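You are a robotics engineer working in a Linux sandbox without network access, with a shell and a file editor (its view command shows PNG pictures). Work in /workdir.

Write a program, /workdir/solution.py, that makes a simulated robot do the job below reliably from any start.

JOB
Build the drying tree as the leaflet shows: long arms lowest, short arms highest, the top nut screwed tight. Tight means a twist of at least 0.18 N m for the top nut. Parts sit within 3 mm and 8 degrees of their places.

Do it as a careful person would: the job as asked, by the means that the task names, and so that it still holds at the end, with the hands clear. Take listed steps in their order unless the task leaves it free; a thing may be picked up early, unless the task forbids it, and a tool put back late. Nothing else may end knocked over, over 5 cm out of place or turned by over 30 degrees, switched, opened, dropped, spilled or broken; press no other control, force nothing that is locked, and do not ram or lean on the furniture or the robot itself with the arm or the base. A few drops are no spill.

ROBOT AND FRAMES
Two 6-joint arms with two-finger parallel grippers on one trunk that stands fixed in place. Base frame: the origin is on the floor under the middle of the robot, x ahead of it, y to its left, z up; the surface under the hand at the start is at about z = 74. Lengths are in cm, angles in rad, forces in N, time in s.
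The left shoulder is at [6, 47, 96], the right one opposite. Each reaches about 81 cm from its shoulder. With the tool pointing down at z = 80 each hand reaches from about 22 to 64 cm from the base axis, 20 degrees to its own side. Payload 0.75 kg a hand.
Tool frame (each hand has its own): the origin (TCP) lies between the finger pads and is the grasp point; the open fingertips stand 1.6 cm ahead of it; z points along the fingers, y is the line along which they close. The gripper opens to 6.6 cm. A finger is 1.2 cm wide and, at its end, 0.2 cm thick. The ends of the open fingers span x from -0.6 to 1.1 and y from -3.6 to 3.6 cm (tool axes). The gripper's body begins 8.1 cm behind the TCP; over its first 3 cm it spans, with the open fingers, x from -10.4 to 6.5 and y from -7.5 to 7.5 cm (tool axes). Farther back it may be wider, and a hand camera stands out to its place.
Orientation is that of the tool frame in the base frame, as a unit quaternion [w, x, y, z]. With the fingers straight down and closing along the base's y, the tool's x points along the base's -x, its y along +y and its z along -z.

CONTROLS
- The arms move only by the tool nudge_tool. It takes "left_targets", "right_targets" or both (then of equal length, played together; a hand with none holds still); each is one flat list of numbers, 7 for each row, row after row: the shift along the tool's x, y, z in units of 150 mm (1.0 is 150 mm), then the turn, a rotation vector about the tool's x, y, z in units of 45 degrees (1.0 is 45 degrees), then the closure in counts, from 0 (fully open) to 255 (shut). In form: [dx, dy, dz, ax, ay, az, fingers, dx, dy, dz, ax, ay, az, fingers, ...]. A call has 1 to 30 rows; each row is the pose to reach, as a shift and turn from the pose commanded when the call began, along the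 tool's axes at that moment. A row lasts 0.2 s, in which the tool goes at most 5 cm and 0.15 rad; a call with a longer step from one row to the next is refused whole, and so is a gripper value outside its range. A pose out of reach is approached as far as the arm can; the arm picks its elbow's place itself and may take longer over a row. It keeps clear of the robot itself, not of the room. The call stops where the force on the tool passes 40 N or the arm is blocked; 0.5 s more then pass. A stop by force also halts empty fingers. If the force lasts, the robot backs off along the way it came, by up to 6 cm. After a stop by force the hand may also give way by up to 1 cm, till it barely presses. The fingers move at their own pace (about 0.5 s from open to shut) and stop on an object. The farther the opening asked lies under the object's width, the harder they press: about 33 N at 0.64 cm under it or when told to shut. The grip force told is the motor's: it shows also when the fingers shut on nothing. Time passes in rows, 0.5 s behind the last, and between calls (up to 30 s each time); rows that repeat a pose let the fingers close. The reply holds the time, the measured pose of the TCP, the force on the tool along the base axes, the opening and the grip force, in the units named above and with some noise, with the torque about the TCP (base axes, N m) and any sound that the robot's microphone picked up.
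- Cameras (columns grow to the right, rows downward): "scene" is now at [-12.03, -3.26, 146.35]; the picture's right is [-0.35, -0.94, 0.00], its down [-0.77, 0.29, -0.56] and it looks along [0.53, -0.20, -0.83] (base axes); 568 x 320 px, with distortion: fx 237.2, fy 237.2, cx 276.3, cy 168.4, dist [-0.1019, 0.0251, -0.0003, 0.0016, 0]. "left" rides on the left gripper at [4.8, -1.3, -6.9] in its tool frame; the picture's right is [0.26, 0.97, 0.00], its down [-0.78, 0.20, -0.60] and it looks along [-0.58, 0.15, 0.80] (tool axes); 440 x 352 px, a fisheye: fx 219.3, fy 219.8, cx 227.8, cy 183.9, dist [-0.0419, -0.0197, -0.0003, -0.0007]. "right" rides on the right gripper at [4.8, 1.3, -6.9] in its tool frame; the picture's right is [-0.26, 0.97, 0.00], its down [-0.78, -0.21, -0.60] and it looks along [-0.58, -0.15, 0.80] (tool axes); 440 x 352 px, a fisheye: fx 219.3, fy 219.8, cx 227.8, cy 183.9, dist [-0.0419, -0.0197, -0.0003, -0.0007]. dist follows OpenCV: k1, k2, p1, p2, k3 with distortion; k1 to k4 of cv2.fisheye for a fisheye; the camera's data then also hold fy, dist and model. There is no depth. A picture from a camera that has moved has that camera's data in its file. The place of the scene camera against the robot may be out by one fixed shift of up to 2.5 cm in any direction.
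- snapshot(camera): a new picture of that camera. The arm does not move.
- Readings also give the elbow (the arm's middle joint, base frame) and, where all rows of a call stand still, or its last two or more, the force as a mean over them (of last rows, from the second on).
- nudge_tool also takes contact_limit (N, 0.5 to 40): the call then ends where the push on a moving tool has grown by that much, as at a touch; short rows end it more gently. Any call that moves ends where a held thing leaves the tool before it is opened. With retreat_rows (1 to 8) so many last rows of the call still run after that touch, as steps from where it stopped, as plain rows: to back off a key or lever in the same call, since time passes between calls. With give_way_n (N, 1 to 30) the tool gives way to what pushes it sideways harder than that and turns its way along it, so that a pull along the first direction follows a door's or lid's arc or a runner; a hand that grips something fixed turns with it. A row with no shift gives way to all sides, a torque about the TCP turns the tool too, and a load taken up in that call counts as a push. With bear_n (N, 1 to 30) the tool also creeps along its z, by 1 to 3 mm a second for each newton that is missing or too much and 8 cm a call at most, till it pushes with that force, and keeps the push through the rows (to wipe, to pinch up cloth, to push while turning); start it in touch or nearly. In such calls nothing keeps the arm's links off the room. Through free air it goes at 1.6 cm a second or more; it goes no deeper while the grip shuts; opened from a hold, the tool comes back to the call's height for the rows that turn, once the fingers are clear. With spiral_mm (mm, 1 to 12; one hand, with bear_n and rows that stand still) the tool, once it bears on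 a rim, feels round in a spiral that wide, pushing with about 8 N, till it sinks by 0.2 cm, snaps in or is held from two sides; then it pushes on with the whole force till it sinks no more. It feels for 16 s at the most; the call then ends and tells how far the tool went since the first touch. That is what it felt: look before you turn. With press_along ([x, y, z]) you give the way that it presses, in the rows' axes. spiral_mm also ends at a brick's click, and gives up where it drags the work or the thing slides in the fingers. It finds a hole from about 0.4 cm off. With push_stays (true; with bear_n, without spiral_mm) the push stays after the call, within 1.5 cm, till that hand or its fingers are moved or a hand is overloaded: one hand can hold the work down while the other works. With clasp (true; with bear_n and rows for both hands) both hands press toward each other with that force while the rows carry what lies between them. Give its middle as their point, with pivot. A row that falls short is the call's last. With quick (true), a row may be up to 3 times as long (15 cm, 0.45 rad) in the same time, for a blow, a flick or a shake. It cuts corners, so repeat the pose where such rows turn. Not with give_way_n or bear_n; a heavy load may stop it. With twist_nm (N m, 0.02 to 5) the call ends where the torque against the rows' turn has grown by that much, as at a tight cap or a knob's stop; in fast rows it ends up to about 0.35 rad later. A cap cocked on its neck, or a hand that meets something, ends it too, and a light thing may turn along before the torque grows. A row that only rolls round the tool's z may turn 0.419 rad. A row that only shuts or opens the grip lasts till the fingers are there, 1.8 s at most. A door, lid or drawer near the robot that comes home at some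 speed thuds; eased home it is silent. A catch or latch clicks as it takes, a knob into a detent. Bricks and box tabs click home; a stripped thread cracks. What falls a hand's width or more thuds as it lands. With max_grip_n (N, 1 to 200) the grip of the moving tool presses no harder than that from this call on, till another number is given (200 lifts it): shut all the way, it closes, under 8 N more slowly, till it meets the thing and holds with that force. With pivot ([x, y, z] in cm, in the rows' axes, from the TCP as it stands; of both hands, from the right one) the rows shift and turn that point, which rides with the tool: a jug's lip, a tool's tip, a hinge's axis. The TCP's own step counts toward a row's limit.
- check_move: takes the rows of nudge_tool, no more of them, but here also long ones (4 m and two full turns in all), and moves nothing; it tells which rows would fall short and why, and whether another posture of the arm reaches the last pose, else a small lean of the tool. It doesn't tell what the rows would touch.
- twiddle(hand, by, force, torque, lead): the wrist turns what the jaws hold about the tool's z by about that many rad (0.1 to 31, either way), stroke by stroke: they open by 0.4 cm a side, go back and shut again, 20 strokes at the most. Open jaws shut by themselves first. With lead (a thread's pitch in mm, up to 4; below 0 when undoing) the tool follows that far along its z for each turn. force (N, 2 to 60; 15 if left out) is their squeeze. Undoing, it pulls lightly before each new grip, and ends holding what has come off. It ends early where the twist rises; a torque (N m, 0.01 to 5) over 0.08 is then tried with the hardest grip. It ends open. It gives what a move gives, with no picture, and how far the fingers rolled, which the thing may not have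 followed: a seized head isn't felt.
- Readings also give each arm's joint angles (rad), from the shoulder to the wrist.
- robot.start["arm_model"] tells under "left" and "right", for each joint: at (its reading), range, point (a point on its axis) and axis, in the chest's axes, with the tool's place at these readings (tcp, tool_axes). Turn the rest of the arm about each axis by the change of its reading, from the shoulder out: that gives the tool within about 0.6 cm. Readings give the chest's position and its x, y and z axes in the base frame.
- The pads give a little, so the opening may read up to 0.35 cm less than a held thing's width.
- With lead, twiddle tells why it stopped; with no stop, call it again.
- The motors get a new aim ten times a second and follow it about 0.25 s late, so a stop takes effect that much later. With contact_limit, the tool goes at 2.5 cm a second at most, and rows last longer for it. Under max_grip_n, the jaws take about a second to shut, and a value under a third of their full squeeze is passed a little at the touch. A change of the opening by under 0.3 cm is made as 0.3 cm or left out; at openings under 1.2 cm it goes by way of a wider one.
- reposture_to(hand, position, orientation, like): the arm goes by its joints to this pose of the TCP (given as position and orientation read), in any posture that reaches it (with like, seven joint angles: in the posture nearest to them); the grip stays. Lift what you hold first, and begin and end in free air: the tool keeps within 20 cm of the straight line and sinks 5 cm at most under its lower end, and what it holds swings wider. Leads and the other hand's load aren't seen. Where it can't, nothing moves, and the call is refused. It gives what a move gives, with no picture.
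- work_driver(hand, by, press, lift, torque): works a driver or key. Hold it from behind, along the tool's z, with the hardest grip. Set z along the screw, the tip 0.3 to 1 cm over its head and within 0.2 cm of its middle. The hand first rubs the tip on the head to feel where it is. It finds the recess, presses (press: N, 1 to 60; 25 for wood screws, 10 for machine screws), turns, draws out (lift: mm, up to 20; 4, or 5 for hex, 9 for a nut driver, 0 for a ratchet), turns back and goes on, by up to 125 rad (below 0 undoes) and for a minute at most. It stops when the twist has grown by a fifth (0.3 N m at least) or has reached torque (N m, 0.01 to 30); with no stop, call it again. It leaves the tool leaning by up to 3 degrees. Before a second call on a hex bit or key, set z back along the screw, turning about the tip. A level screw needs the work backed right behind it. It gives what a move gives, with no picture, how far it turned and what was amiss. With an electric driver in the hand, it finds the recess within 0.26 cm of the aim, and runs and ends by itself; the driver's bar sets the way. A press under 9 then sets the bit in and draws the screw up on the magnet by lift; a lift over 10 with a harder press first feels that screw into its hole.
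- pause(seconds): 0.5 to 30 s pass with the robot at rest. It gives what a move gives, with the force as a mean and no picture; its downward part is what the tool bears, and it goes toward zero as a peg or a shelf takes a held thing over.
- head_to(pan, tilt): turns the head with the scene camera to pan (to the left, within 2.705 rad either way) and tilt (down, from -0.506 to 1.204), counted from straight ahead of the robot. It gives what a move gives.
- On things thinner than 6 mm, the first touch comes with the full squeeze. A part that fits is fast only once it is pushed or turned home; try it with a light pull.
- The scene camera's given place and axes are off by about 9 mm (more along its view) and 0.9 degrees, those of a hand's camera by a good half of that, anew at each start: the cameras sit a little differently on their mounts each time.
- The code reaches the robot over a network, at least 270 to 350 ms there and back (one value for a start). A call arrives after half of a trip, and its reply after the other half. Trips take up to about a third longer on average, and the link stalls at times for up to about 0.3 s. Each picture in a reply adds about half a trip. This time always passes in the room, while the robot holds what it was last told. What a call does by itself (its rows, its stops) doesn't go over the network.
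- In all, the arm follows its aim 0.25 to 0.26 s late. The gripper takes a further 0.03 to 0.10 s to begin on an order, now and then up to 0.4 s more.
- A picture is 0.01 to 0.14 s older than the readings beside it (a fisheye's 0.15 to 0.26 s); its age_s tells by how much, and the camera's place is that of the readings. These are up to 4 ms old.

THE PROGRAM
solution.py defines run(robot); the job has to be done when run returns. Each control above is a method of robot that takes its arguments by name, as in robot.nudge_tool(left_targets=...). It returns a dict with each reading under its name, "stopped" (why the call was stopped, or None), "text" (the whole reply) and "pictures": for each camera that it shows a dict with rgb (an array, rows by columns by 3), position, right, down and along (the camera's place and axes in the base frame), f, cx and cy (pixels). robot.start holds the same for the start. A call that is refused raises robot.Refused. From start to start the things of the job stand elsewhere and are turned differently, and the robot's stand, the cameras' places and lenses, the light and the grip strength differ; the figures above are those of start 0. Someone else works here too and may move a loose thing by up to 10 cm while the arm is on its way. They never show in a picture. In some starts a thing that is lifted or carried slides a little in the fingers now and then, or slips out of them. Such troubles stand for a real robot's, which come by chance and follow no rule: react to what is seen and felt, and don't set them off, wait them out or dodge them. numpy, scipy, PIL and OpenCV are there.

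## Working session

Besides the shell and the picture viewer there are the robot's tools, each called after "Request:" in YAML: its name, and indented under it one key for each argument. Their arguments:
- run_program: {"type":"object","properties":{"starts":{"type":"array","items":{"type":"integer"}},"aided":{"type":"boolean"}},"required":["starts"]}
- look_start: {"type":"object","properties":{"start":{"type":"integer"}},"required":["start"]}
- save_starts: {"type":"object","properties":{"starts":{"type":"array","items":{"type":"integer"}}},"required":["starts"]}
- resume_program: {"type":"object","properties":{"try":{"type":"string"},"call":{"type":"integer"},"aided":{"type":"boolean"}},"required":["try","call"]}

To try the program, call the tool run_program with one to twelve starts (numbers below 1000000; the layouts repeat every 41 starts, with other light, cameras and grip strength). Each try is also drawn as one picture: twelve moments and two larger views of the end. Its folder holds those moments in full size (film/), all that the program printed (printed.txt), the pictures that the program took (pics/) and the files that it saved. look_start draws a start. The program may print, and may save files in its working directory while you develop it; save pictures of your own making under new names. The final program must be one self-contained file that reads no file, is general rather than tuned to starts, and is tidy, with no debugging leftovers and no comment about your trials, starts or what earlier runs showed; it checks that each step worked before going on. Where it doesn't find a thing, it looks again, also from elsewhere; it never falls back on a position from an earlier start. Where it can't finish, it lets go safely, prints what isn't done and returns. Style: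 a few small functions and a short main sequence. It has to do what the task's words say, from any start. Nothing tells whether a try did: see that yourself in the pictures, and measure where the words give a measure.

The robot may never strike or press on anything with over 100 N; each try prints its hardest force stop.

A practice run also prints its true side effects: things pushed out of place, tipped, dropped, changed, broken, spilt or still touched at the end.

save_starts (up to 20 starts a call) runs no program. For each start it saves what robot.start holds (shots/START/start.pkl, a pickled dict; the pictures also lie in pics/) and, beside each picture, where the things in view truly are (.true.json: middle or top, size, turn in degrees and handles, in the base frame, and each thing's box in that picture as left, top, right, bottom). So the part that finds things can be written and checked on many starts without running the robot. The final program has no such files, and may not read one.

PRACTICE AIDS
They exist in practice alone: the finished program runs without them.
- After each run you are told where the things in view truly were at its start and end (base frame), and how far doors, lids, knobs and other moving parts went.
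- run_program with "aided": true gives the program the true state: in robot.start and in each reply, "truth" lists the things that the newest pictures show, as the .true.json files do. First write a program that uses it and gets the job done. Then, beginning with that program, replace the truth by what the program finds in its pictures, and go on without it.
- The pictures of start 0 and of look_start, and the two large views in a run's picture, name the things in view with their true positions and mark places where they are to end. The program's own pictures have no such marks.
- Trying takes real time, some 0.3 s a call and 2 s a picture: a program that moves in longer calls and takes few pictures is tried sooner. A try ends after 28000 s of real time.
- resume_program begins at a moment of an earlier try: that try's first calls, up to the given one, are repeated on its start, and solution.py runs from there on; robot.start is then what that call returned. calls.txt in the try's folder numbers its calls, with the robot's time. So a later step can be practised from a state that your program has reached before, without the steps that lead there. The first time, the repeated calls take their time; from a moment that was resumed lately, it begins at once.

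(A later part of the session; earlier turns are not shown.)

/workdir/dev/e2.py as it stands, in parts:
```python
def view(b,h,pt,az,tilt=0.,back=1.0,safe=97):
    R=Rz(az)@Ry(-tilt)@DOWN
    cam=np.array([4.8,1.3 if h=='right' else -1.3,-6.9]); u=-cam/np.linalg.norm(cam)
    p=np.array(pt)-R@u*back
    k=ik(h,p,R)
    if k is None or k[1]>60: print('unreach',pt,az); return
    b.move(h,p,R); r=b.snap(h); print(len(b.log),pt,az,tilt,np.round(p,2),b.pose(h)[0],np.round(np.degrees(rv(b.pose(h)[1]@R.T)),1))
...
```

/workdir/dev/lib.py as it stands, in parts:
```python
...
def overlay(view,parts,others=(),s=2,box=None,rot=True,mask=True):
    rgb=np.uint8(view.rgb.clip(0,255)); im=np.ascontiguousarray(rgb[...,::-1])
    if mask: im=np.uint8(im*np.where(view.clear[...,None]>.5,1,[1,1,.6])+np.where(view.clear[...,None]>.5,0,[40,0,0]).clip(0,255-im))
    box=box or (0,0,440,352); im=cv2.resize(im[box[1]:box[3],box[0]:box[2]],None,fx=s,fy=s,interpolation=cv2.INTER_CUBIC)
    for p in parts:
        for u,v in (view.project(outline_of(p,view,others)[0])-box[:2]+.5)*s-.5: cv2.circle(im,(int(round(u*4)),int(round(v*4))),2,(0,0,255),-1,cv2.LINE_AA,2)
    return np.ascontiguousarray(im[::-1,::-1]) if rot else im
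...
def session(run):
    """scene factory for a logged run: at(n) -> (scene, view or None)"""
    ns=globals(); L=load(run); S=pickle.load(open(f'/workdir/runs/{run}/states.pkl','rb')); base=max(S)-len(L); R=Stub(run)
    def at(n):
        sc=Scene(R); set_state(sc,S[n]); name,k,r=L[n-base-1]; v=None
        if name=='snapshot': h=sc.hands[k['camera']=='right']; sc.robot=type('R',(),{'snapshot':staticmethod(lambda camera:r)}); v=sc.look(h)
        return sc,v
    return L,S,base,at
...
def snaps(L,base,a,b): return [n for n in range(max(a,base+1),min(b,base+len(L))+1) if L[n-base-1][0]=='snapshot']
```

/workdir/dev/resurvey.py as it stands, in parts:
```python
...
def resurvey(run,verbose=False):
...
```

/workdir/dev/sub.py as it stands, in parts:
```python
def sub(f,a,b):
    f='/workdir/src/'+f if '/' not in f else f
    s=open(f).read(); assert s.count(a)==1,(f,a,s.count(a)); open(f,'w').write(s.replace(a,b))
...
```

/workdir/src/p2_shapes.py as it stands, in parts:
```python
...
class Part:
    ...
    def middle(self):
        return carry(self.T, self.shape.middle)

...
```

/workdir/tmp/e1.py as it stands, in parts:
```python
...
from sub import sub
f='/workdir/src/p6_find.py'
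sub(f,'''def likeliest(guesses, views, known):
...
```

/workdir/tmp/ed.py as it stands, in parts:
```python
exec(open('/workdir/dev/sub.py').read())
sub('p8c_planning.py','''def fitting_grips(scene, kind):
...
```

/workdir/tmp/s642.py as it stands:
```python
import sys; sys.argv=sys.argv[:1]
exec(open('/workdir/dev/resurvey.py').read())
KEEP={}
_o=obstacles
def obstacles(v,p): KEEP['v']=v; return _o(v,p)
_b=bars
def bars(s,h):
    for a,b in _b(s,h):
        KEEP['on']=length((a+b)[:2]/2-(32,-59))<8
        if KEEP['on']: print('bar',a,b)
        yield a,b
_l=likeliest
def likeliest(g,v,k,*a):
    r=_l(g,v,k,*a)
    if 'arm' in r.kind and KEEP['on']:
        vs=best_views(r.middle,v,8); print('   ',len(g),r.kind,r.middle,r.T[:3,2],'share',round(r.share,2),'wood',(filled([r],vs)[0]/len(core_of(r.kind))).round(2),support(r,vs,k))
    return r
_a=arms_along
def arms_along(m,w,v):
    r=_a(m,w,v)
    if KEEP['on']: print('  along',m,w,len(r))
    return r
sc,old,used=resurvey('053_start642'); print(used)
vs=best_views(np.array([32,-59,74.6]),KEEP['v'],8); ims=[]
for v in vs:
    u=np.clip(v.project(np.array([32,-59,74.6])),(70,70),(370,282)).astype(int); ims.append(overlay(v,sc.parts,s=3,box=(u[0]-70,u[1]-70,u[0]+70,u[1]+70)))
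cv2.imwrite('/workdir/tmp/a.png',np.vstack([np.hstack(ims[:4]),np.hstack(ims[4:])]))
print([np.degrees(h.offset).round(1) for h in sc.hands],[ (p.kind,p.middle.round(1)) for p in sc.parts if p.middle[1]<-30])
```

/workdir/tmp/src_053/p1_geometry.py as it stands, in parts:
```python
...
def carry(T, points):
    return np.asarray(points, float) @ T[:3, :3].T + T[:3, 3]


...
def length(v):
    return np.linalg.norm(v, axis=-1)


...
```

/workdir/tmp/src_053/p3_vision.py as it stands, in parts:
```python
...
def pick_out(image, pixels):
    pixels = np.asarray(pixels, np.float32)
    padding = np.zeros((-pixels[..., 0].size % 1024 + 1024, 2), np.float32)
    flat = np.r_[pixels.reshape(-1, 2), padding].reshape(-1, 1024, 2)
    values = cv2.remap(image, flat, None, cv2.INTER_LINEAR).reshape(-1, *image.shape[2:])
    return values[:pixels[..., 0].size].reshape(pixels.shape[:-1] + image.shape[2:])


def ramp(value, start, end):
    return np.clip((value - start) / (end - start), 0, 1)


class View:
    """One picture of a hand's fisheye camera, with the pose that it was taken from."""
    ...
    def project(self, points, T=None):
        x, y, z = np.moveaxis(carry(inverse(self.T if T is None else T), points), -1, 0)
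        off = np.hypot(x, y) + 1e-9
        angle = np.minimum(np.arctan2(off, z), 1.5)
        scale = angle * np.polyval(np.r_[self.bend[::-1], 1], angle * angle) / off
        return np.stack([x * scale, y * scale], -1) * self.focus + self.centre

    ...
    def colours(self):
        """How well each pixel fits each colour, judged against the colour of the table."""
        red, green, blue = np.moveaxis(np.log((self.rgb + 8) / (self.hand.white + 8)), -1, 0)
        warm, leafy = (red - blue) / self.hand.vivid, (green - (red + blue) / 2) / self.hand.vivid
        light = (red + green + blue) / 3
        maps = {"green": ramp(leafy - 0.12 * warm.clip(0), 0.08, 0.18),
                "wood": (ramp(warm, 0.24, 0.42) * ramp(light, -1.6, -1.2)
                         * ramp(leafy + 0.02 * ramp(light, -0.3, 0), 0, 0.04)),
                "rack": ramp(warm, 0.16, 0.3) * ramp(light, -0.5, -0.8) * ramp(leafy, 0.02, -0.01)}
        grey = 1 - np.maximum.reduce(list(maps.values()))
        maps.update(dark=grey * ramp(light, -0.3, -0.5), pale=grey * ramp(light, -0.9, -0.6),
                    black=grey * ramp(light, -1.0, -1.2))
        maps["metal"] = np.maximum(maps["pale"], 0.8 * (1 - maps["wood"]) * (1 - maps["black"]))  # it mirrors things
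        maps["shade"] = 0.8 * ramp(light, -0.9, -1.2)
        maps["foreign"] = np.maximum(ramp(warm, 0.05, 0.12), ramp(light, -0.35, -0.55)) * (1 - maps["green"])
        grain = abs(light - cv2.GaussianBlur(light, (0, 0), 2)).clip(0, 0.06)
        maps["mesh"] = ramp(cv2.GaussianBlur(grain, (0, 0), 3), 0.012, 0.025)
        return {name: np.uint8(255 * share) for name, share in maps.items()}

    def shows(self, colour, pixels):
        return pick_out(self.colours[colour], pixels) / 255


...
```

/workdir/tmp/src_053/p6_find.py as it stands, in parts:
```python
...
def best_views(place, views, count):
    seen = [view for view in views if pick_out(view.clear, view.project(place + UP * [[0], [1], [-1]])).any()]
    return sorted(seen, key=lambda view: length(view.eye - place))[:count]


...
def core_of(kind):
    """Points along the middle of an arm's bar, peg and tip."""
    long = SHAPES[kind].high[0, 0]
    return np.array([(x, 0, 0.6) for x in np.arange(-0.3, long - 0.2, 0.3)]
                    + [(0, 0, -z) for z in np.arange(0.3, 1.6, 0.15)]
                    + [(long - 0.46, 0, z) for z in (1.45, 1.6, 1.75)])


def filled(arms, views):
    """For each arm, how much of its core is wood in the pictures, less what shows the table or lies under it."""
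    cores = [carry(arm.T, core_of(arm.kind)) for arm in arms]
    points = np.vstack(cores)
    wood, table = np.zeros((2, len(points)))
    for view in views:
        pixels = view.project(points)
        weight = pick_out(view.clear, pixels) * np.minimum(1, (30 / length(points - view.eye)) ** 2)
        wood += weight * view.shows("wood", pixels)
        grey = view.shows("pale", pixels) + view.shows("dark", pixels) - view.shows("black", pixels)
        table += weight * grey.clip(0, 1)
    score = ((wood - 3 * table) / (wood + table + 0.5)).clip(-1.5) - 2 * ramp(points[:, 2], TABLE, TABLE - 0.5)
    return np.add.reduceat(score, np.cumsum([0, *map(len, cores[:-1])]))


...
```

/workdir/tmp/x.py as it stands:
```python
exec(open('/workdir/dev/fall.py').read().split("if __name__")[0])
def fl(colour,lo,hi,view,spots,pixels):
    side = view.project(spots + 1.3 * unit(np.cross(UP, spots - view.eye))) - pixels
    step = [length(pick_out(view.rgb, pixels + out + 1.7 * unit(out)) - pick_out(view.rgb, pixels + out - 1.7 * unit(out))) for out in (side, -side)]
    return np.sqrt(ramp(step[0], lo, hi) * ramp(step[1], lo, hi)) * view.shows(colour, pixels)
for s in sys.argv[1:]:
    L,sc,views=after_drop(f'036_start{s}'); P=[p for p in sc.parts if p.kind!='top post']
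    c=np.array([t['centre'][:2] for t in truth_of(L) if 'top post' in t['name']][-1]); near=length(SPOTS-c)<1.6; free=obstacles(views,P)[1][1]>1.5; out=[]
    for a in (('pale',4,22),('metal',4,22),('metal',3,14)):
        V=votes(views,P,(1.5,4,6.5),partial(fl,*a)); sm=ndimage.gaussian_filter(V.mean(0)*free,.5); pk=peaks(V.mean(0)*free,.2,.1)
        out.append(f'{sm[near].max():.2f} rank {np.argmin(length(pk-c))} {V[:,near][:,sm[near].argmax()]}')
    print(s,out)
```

View /workdir/tmp/a.png

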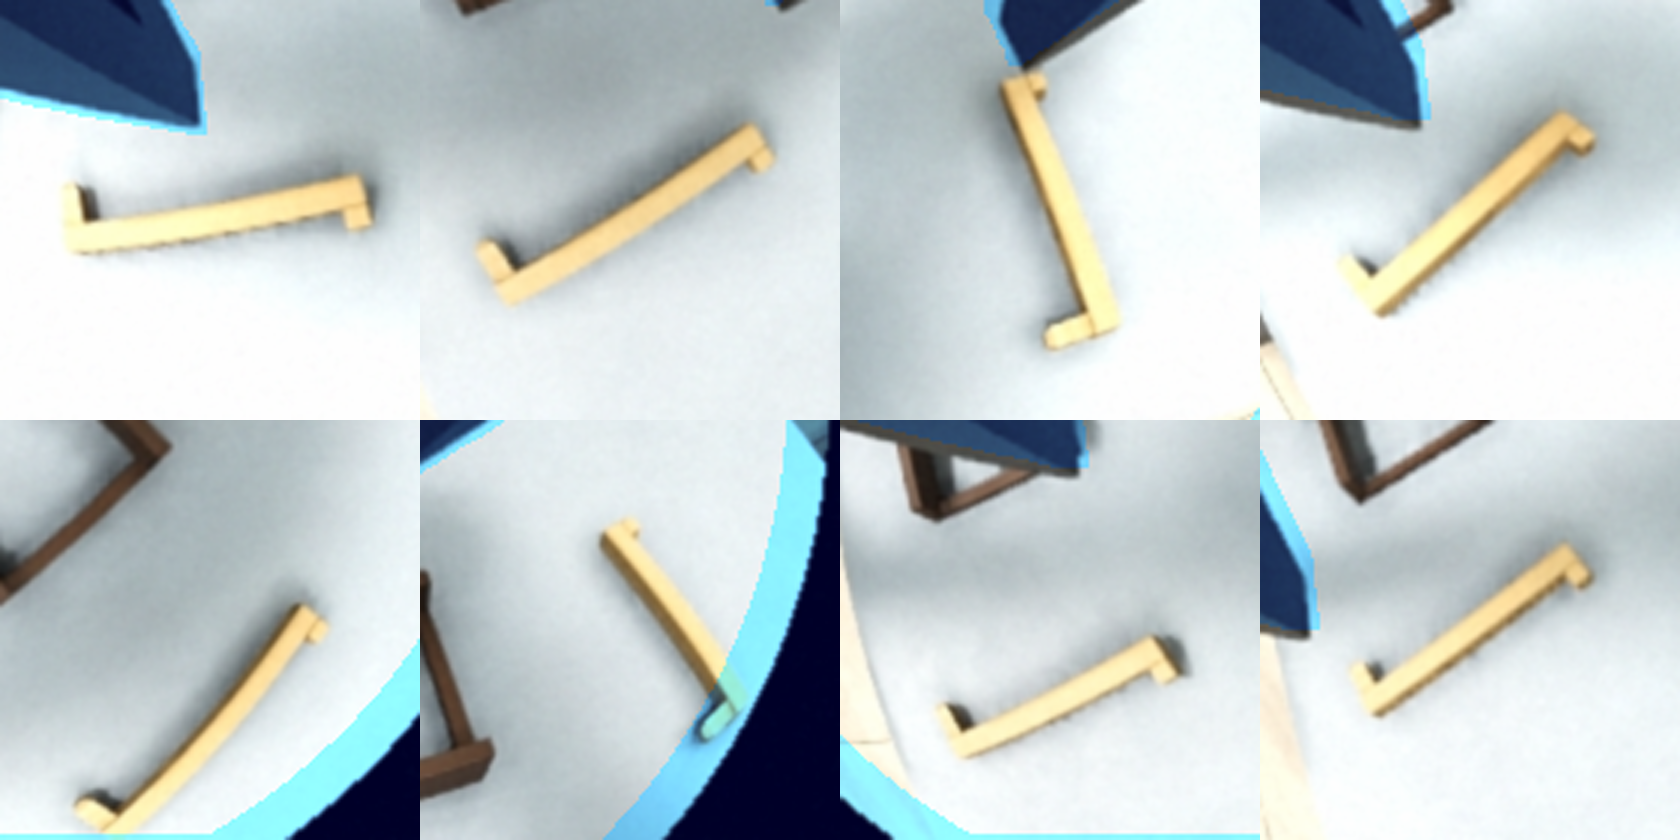

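```bash
cd /workdir && cat > tmp/s642b.py <<'E'
exec(open('/workdir/dev/lib.py').read())
run='053_start642'
L,S,base,at=session(run); sc=at(155)[0]
ns=snaps(L,base,1,155); vs=[View(L[n-1][2]['pictures']['right'],sc.hands[1]) for n in ns if L[n-1][1]['camera']=='right']
h=sc.hands[1]; print(h.white,h.vivid)
P=np.linspace((26.3,-60.7,74.6),(37.7,-58.5,74.6),4)
for v in best_views(P.mean(0),vs,6):
    c=pick_out(v.rgb,v.project(P)); r,g,b=np.log((c+8)/(h.white+8)).T
    print(c.round().astype(int).tolist(),'warm',(r-b)/h.vivid,'leafy',(g-(r+b)/2)/h.vivid,'wood',v.shows('wood',v.project(P)))
E
python3 tmp/s642b.py
```

```text
[208.68 214.26 212.59] 0.7579451
[[255, 255, 211], [255, 255, 201], [255, 242, 177], [252, 218, 148]] warm [0.26 0.33 0.49 0.69] leafy [0.1  0.13 0.14 0.13] wood [0.12 0.49 1.   1.  ]
[[255, 237, 179], [252, 221, 155], [243, 209, 144], [235, 202, 136]] warm [0.48 0.64 0.68 0.72] leafy [0.11 0.12 0.12 0.13] wood [1. 1. 1. 1.]
[[254, 253, 191], [255, 249, 180], [255, 245, 174], [236, 199, 130]] warm [0.39 0.47 0.51 0.78] leafy [0.15 0.17 0.17 0.14] wood [0.83 1.   1.   1.  ]
[[255, 255, 206], [255, 254, 184], [254, 221, 148], [236, 197, 126]] warm [0.3  0.44 0.7  0.82] leafy [0.12 0.18 0.14 0.14] wood [0.32 1.   1.   1.  ]
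[[255, 247, 188], [254, 230, 161], [251, 218, 150], [245, 210, 143]] warm [0.41 0.6  0.67 0.7 ] leafy [0.14 0.14 0.12 0.12] wood [0.94 1.   1.   1.  ]
[[242, 219, 162], [237, 208, 142], [236, 208, 144], [237, 208, 144]] warm [0.53 0.67 0.65 0.65] leafy [0.11 0.13 0.13 0.13] wood [1. 1. 1. 1.]
```

```bash
cd /workdir && python3 - <<'E'
exec(open('dev/sub.py').read())
sub('p3_vision.py','''        maps["shade"] = 0.8 * ramp(light, -0.9, -1.2)
''','''        maps["shade"] = 0.8 * ramp(light, -0.9, -1.2)
        maps["bleached"] = ramp(self.rgb[..., 1], 248, 253) * ramp(self.rgb[..., 2], 240, 225)  # wood in a glare
''')
sub('p6_find.py','''        table += weight * grey.clip(0, 1)
''','''        table += weight * (grey - view.shows("bleached", pixels)).clip(0, 1)
''')
E
mkdir -p tmp/detbak; cp tmp/det_046* tmp/detbak/
export OMP_NUM_THREADS=1 OPENBLAS_NUM_THREADS=1
(python3 tmp/s642.py 2>&1 | grep "share" | cut -c1-200; timeout 480 python3 dev/resurvey.py $(cd runs; ls -d 053_* | grep -v "642\|633")) > tmp/r1.txt 2>&1 &
timeout 560 python3 dev/resurvey.py $(cd runs; ls -d 046_*) > tmp/r2.txt 2>&1; wait; cat tmp/r1.txt tmp/r2.txt
```

```text
    5 short arm [ 31.89 -59.19  74.6 ] [ 0.19 -0.98  0.  ] share 0.0 wood 0.62 [1347.9  1824.    119.86]
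    5 short arm [ 31.89 -59.19  74.6 ] [ 0.19 -0.98  0.  ] share 0.0 wood 0.63 [1344.47 1819.    119.95]
    5 short arm [ 31.91 -59.11  74.61] [ 0.19 -0.98  0.  ] share 0.0 wood 0.7 [1372.1  1832.    123.69]
    5 short arm [ 31.91 -59.11  74.62] [ 0.19 -0.98  0.  ] share 0.0 wood 0.7 [1370.14 1832.    123.07]
    5 short arm [ 31.93 -59.1   74.64] [ 0.19 -0.98  0.  ] share 0.79 wood 0.72 [1323.69 1718.    121.93]
053_start620 rounds 2 first missing [] missing {} moved 0.00 77s
053_start624 rounds 2 first missing [] missing {} moved 0.00 56s
053_start634 rounds 2 first missing [] missing {} moved 0.00 52s
053_start638 rounds 2 first missing [] missing {} moved 0.00 45s
053_start639 rounds 2 first missing [] missing {} moved 0.00 83s
053_start640 rounds 2 first missing [] missing {} moved 0.00 48s
053_start644 rounds 2 first missing [] missing {} moved 0.00 42s
053_start649 rounds 2 first missing [] missing {} moved 0.00 59s
046_start210 rounds 2 first missing [] missing {} moved 0.00 59s
046_start222 rounds 2 first missing [] missing {} moved 0.00 50s
046_start224 rounds 2 first missing [] missing {} moved 0.00 57s
046_start248 rounds 2 first missing [] missing {} moved 0.00 45s
046_start250 rounds 2 first missing [] missing {} moved 0.00 49s
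046_start255 rounds 2 first missing [] missing {} moved 0.00 47s
046_start264 rounds 2 first missing [] missing {} moved 0.00 51s
046_start273 rounds 2 first missing [] missing {} moved 0.00 40s
046_start64 rounds 2 first missing [] missing {} moved 0.00 105s
```

```bash
cd /workdir && ls runs/053_start642/pics | head -4; cat > tmp/bl.py <<'E'
import glob,cv2,numpy as np,os
cv2.setNumThreads(1); out=[]; n=0
for d in sorted(glob.glob('/workdir/runs/0[345]*_*/pics')+glob.glob('/workdir/shots/*/pics')):
    fs=[f for f in sorted(glob.glob(d+'/*.png'),key=lambda f:int(os.path.basename(f).split('_')[0])) if 'scene' not in f][:40:2 if 'runs' in d else 1]; best=(0,0,''); n+=bool(fs)
    for f in fs:
        im=cv2.GaussianBlur(cv2.imread(f),(0,0),.6); m=np.uint8((im[...,1]>250)&(im[...,0]<233))
        best=max(best,(int(cv2.morphologyEx(m,cv2.MORPH_OPEN,np.ones((13,13))).sum()),int(m.sum()),f))
    out.append(best)
out.sort(reverse=True); print(n,'starts'); [print(o) for o in out[:8]]
ims=[]
for _,_,f in out[:8]:
    im=cv2.imread(f); b=cv2.GaussianBlur(im,(0,0),.6); im[(b[...,1]>250)&(b[...,0]<233)]=(255,0,255); ims.append(im)
cv2.imwrite('/workdir/tmp/a.png',np.vstack([np.hstack(ims[:4]),np.hstack(ims[4:])]))
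E
python3 tmp/bl.py
```

```text
000_left.json
000_left.png
000_right.json
000_right.png
252 starts
(0, 1292, '/workdir/runs/039_start83/pics/024_left.png')
(0, 1111, '/workdir/runs/053_start642/pics/052_right.png')
(0, 1011, '/workdir/runs/052_start596/pics/052_right.png')
(0, 207, '/workdir/runs/037_start20/pics/035_left.png')
(0, 202, '/workdir/runs/036_start20/pics/035_left.png')
(0, 197, '/workdir/runs/050_start20/pics/035_left.png')
(0, 77, '/workdir/runs/051_start536/pics/108_right.png')
(0, 55, '/workdir/runs/045_start264/pics/106_right.png')
```

View /workdir/tmp/a.png

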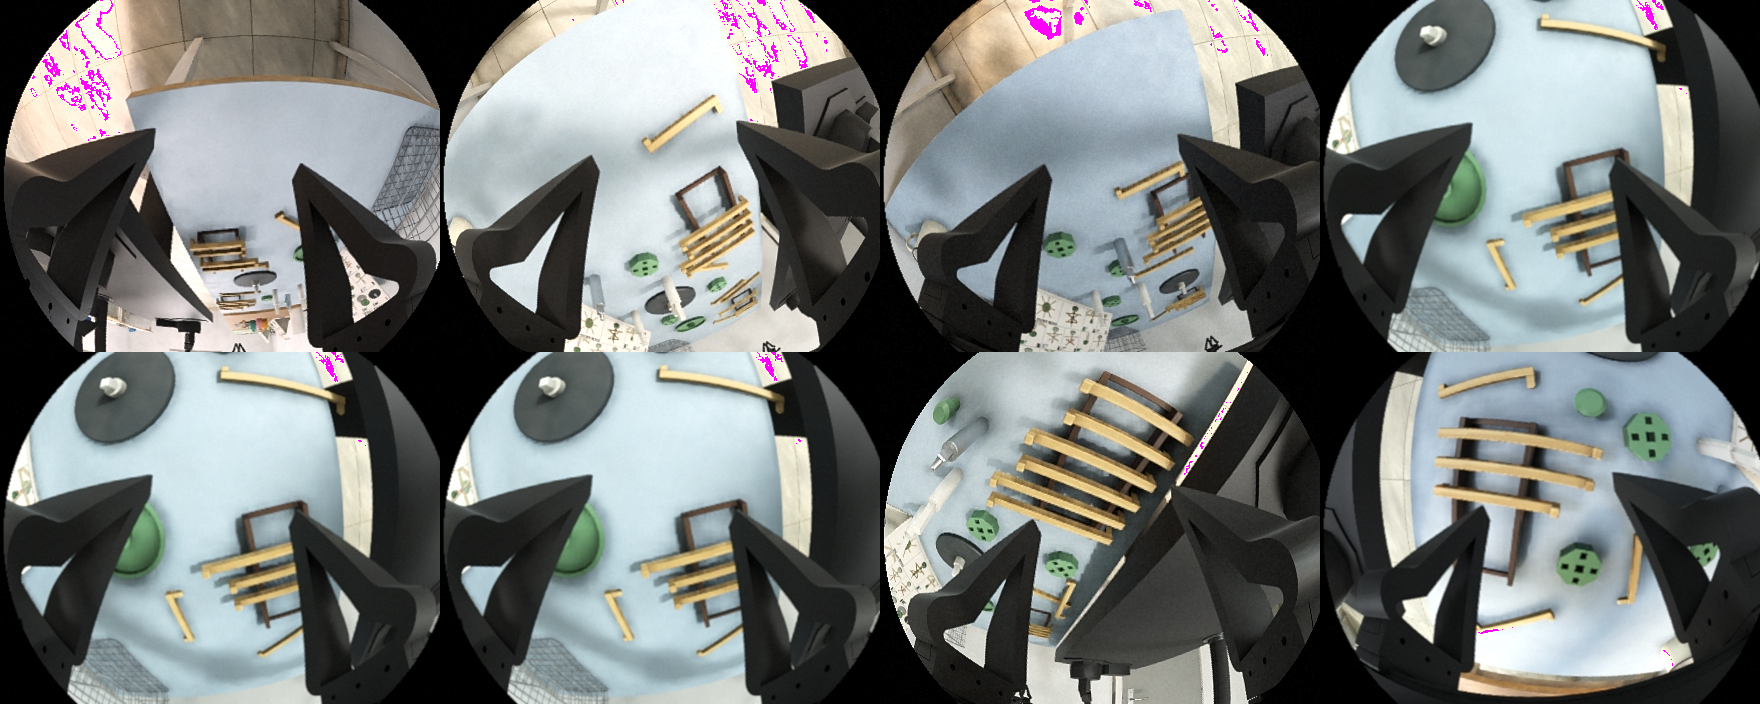

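```bash
cd /workdir && cp tmp/src_053/p3_vision.py tmp/src_053/p6_find.py src/ && python3 - <<'E'
exec(open('dev/sub.py').read())
sub('p3_vision.py','''        maps = {"green": ramp(leafy - 0.12 * warm.clip(0), 0.08, 0.18),
                "wood": (ramp(warm, 0.24, 0.42) * ramp(light, -1.6, -1.2)
                         * ramp(leafy + 0.02 * ramp(light, -0.3, 0), 0, 0.04)),
''','''        wood = ramp(warm, 0.24, 0.42) * ramp(light, -1.6, -1.2) * ramp(leafy + 0.02 * ramp(light, -0.3, 0), 0, 0.04)
        bleached = ramp(self.rgb[..., 1], 248, 253) * ramp(self.rgb[..., 2], 235, 220)  # wood in a glare
        maps = {"green": ramp(leafy - 0.12 * warm.clip(0), 0.08, 0.18), "wood": np.maximum(wood, bleached),
''')
E
export OMP_NUM_THREADS=1 OPENBLAS_NUM_THREADS=1
(python3 tmp/s642.py 2>&1 | grep "share\|Error" | cut -c1-200; python3 dev/resurvey.py 052_start596 051_start536) > tmp/r1.txt 2>&1 &
python3 dev/resurvey.py 046_start264 046_start273 053_start624 > tmp/r2.txt 2>&1; wait; cat tmp/r1.txt tmp/r2.txt; diff -r src tmp/src_053
dev/build.sh; cp -r src tmp/src_054; awk 'length>120' solution.py | wc -l; grep -n "print\|open(\|truth\|pickle\|import " solution.py; grep -n -i "#.*\(start [0-9]\|run \|trial\|try \)" solution.py
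```

```text
    5 short arm [ 31.89 -59.19  74.61] [ 0.19 -0.98  0.  ] share 0.0 wood 0.63 [1393.22 1817.    132.56]
    5 short arm [ 31.88 -59.18  74.57] [ 0.19 -0.98  0.  ] share 0.0 wood 0.62 [1403.04 1824.    132.95]
    5 short arm [ 31.89 -59.19  74.61] [ 0.19 -0.98 -0.  ] share 0.0 wood 0.62 [1405.91 1824.    133.85]
    5 short arm [ 31.91 -59.11  74.61] [ 0.18 -0.98 -0.  ] share 0.0 wood 0.68 [1432.34 1833.    137.7 ]
    5 short arm [ 31.91 -59.11  74.62] [ 0.19 -0.98 -0.  ] share 0.0 wood 0.68 [1437.28 1832.    138.16]
    5 short arm [ 31.93 -59.09  74.64] [ 0.19 -0.98 -0.  ] share 0.82 wood 0.73 [1371.47 1718.    132.88]
052_start596 rounds 2 first missing [] missing {} moved 0.06 39s
051_start536 rounds 2 first missing [] missing {} moved 0.00 46s
046_start264 rounds 2 first missing [] missing {} moved 0.00 42s
046_start273 rounds 2 first missing [] missing {} moved 0.00 35s
053_start624 rounds 2 first missing [] missing {} moved 0.00 44s
diff -r src/p3_vision.py tmp/src_053/p3_vision.py
111,113c111,113
<         wood = ramp(warm, 0.24, 0.42) * ramp(light, -1.6, -1.2) * ramp(leafy + 0.02 * ramp(light, -0.3, 0), 0, 0.04)
<         bleached = ramp(self.rgb[..., 1], 248, 253) * ramp(self.rgb[..., 2], 235, 220)  # wood in a glare
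<         maps = {"green": ramp(leafy - 0.12 * warm.clip(0), 0.08, 0.18), "wood": np.maximum(wood, bleached),
---
>         maps = {"green": ramp(leafy - 0.12 * warm.clip(0), 0.08, 0.18),
>                 "wood": (ramp(warm, 0.24, 0.42) * ramp(light, -1.6, -1.2)
>                          * ramp(leafy + 0.02 * ramp(light, -0.3, 0), 0, 0.04)),
2326 solution.py
0
6:import itertools
7:from collections import Counter
8:from contextlib import suppress
9:from copy import copy
10:from functools import cache, cached_property, partial
12:import cv2
13:import numpy as np
14:from scipy import ndimage
15:from scipy.linalg import block_diag
16:from scipy.optimize import least_squares
17:from scipy.spatial.distance import cdist
2325:        print(f"Not finished: {trouble}. Still to do: {', '.join([*ORDER[len(scene.tree):], 'tightening the nut'])}.")
```

```bash
cd /workdir && cat > tmp/s642c.py <<'E'
import sys; sys.argv=sys.argv[:1]
exec(open('/workdir/dev/resurvey.py').read())
_l=likeliest
def likeliest(g,v,k,*a):
    r=_l(g,v,k,*a)
    if 'arm' in r.kind and length(r.middle[:2]-(32,-59))<5:
        P=carry(r.T,core_of(r.kind)); ims=[]
        for w in best_views(r.middle,v,8):
            px=w.project(P); cl=pick_out(w.clear,px); wd=w.shows('wood',px)
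            print(w.hand.side[0],f'{length(w.eye-r.middle):.0f}',''.join(' ' if c<.5 else str(min(int(x*10),9)) for c,x in zip(cl,wd)),pick_out(w.rgb,px)[(cl>.5)&(wd<.5)][::5].round().astype(int).tolist()[:4])
            u=np.clip(w.project(r.middle),(70,70),(370,282)).astype(int); ims.append(overlay(w,[r],s=3,box=(u[0]-70,u[1]-70,u[0]+70,u[1]+70)))
        cv2.imwrite('/workdir/tmp/a.png',np.vstack([np.hstack(ims[:4]),np.hstack(ims[4:])])); sys.exit()
    return r
resurvey('053_start642')
E
export OMP_NUM_THREADS=1 OPENBLAS_NUM_THREADS=1; python3 tmp/s642c.py
```

```text
r 27 99999999999999999999899999999999999999999656743345999 [[248, 244, 198]]
r 28 99999999999999999999999999999999999999999999999999999 []
r 28 79999999999999999999999999999999999999999999999999999 []
r 29 99999999999999999999999999999999999999999999999999999 []
r 31 67766765555666765567777677776777888899999997767643999 [[224, 215, 176]]
r 32 99998999889999999999999999999999999999999999878875999 []
r 32 99888887897888899999999999999999999999999888543453999 [[248, 244, 200]]
r 36 898888888888877777888877777777876767778899998200  999 [[71, 66, 57]]
```

View /workdir/tmp/a.png

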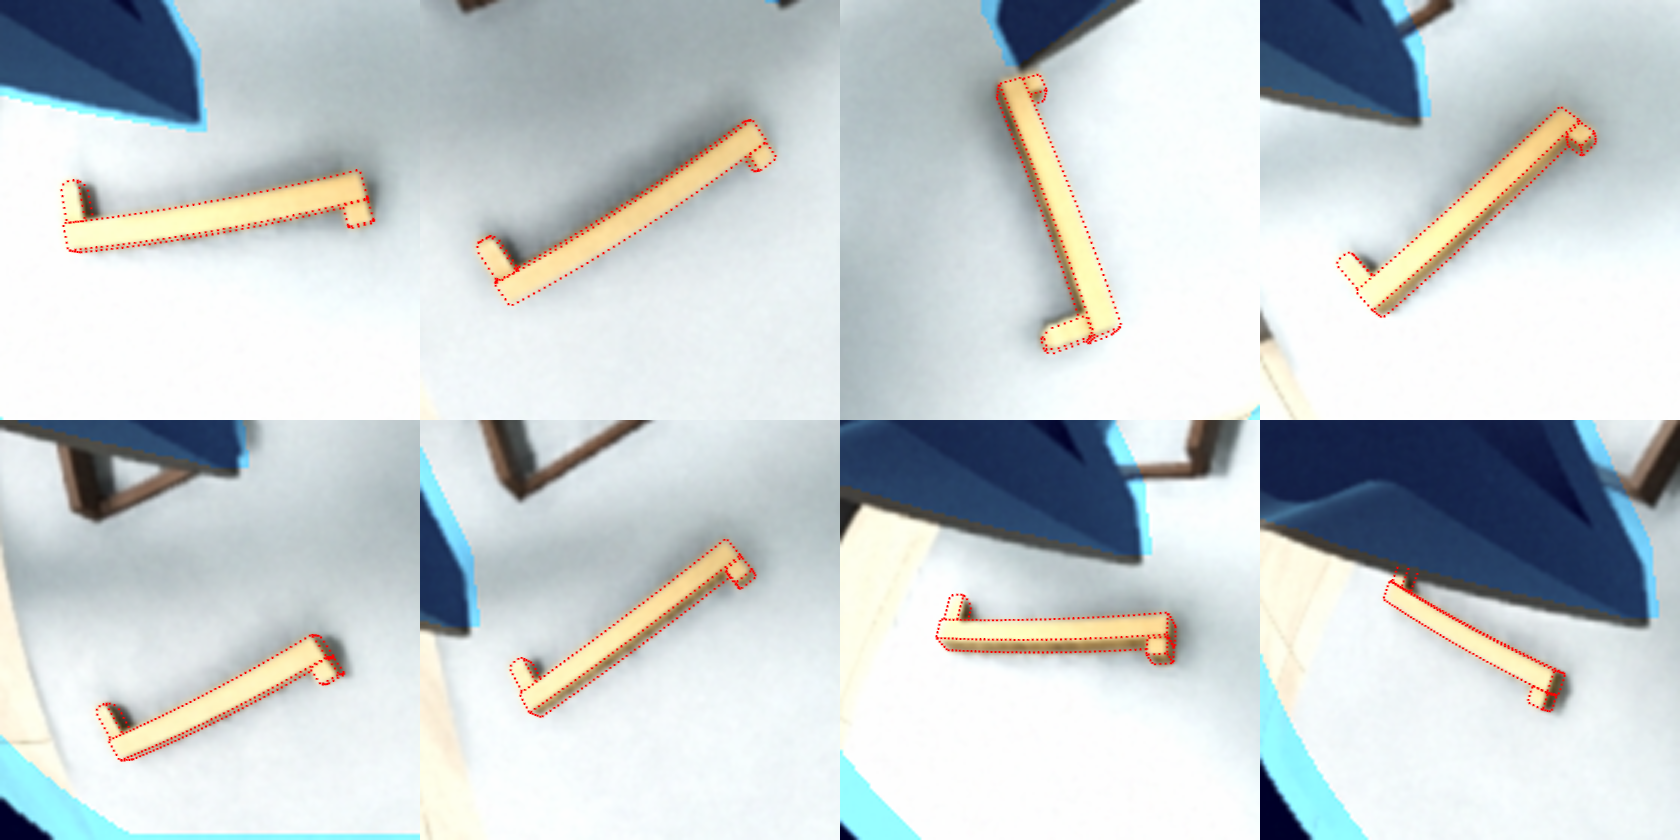

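```bash
cd /workdir && cat dev/build.sh && cmp solution.py <(cat tmp/src_054/p*.py 2>/dev/null) ; wc -l solution.py && python3 -c "import solution; print('ok')" && grep -n "def likeliest" -A45 solution.py
```

```text
#!/bin/bash
# dev/build.sh            -> final solution ; dev/build.sh dev/x.py -> src + dev logger + scripts (their run() wins)
cd /workdir
if [ -z "$1" ]; then cat src/p*.py > solution.py; else cat src/p*.py dev/logbot.py "$@" > solution.py; fi
python3 -m py_compile solution.py && wc -l solution.py
2326 solution.py
ok
962:def likeliest(guesses, views, known, reaches=(6, 3)):
963-    """Fits each guess; gives the one that the pictures bear out best."""
964-    def merit(guess, reaches, view_leeway):
965-        its_views = [copy(view) for view in views]
966-        fit([guess], its_views, [resting_leeway(guess)], view_leeway, known, reaches)
967-        good, seen, _ = support(guess, its_views, known)
968-        wood = filled([guess], its_views)[0] if "arm" in guess.kind else 0
969-        guess.share = good / max(seen, 150) * ("arm" not in guess.kind or wood > 0.72 * len(core_of(guess.kind)))
970-        overturned = guess.T[2, 2] < -0.8 and wood > 0  # an arm looks much the same upside down, but seldom lies so
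971-        return good - 0.45 * seen + 25 * wood - 100 * overturned
972-
973-    views = best_views(guesses[0].middle, views, 8)
974-    guesses = sorted(guesses, key=lambda guess: -merit(guess, reaches, []))[:3]
975-    return max(guesses, key=lambda guess: merit(guess, (3, 2, 1.5), [VIEW_LEEWAY / 3] * len(views)))
976-
977-
978-def shaken(part, views, known):
979-    """Fits a part that is only half borne out anew, from random jolts: it may lean, or its shine may mislead."""
980-    chance = np.random.default_rng(0)
981-    for least in (0.2, 0.3, 0.35):
982-        if least < part.share < 0.62:
983-            jolts = chance.normal(0, (0.7, 0.7, 0.3, 0.15, 0.15, 0.15), (40, 6))
984-            jolts[0] = jolts[::2, 2:5] = 0
985-            guesses = [Part(part.kind, nudged(part.T, part.middle, jolt)) for jolt in jolts]
986-            part = likeliest(guesses, views, known, (4, 2))
987-    return part
988-
989-
990-def blobs(shape, views, known, free):
991-    """The spots on a free part of the table at which the pictures show a shape's colour."""
992-    share = votes(views, known, [shape.high[0, -1] / 2], coloured(shape.colour))[0]
993-    return peaks(free * share, 0.55 * shape.high[0, 0], 0.35)[:8]
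994-
995-
996-def upright(kinds, views, known, free):
997-    """For each spot at which a part of these kinds, all of one colour, may stand: some guesses."""
998-    shape = SHAPES[kinds[0]]
999-    if "post" in kinds[0]:
1000-        seeds = peaks(free * votes(views, known, (1.5, 4, 6.5), partial(flanked, UP)).mean(0), 0.2, 0.3)[:14]
1001-    else:
1002-        seeds = blobs(shape, views, known, free)
1003-    for seed in seeds:
1004-        yield [Part(kind, pose((*seed, TABLE), yaw * UP))
1005-               for kind in kinds for yaw in np.arange(max(shape.turns, 1)) * np.pi / 8]
1006-
1007-
```

```bash
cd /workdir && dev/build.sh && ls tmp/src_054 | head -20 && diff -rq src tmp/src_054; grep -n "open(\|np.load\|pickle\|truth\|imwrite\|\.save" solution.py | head
```

```text
2326 solution.py
p1_geometry.py
p2_shapes.py
p3_vision.py
p4_hand.py
p5_calibrate.py
p6_find.py
p7_scene.py
p8a_grips.py
p8b_handling.py
p8c_planning.py
p9_main.py
```

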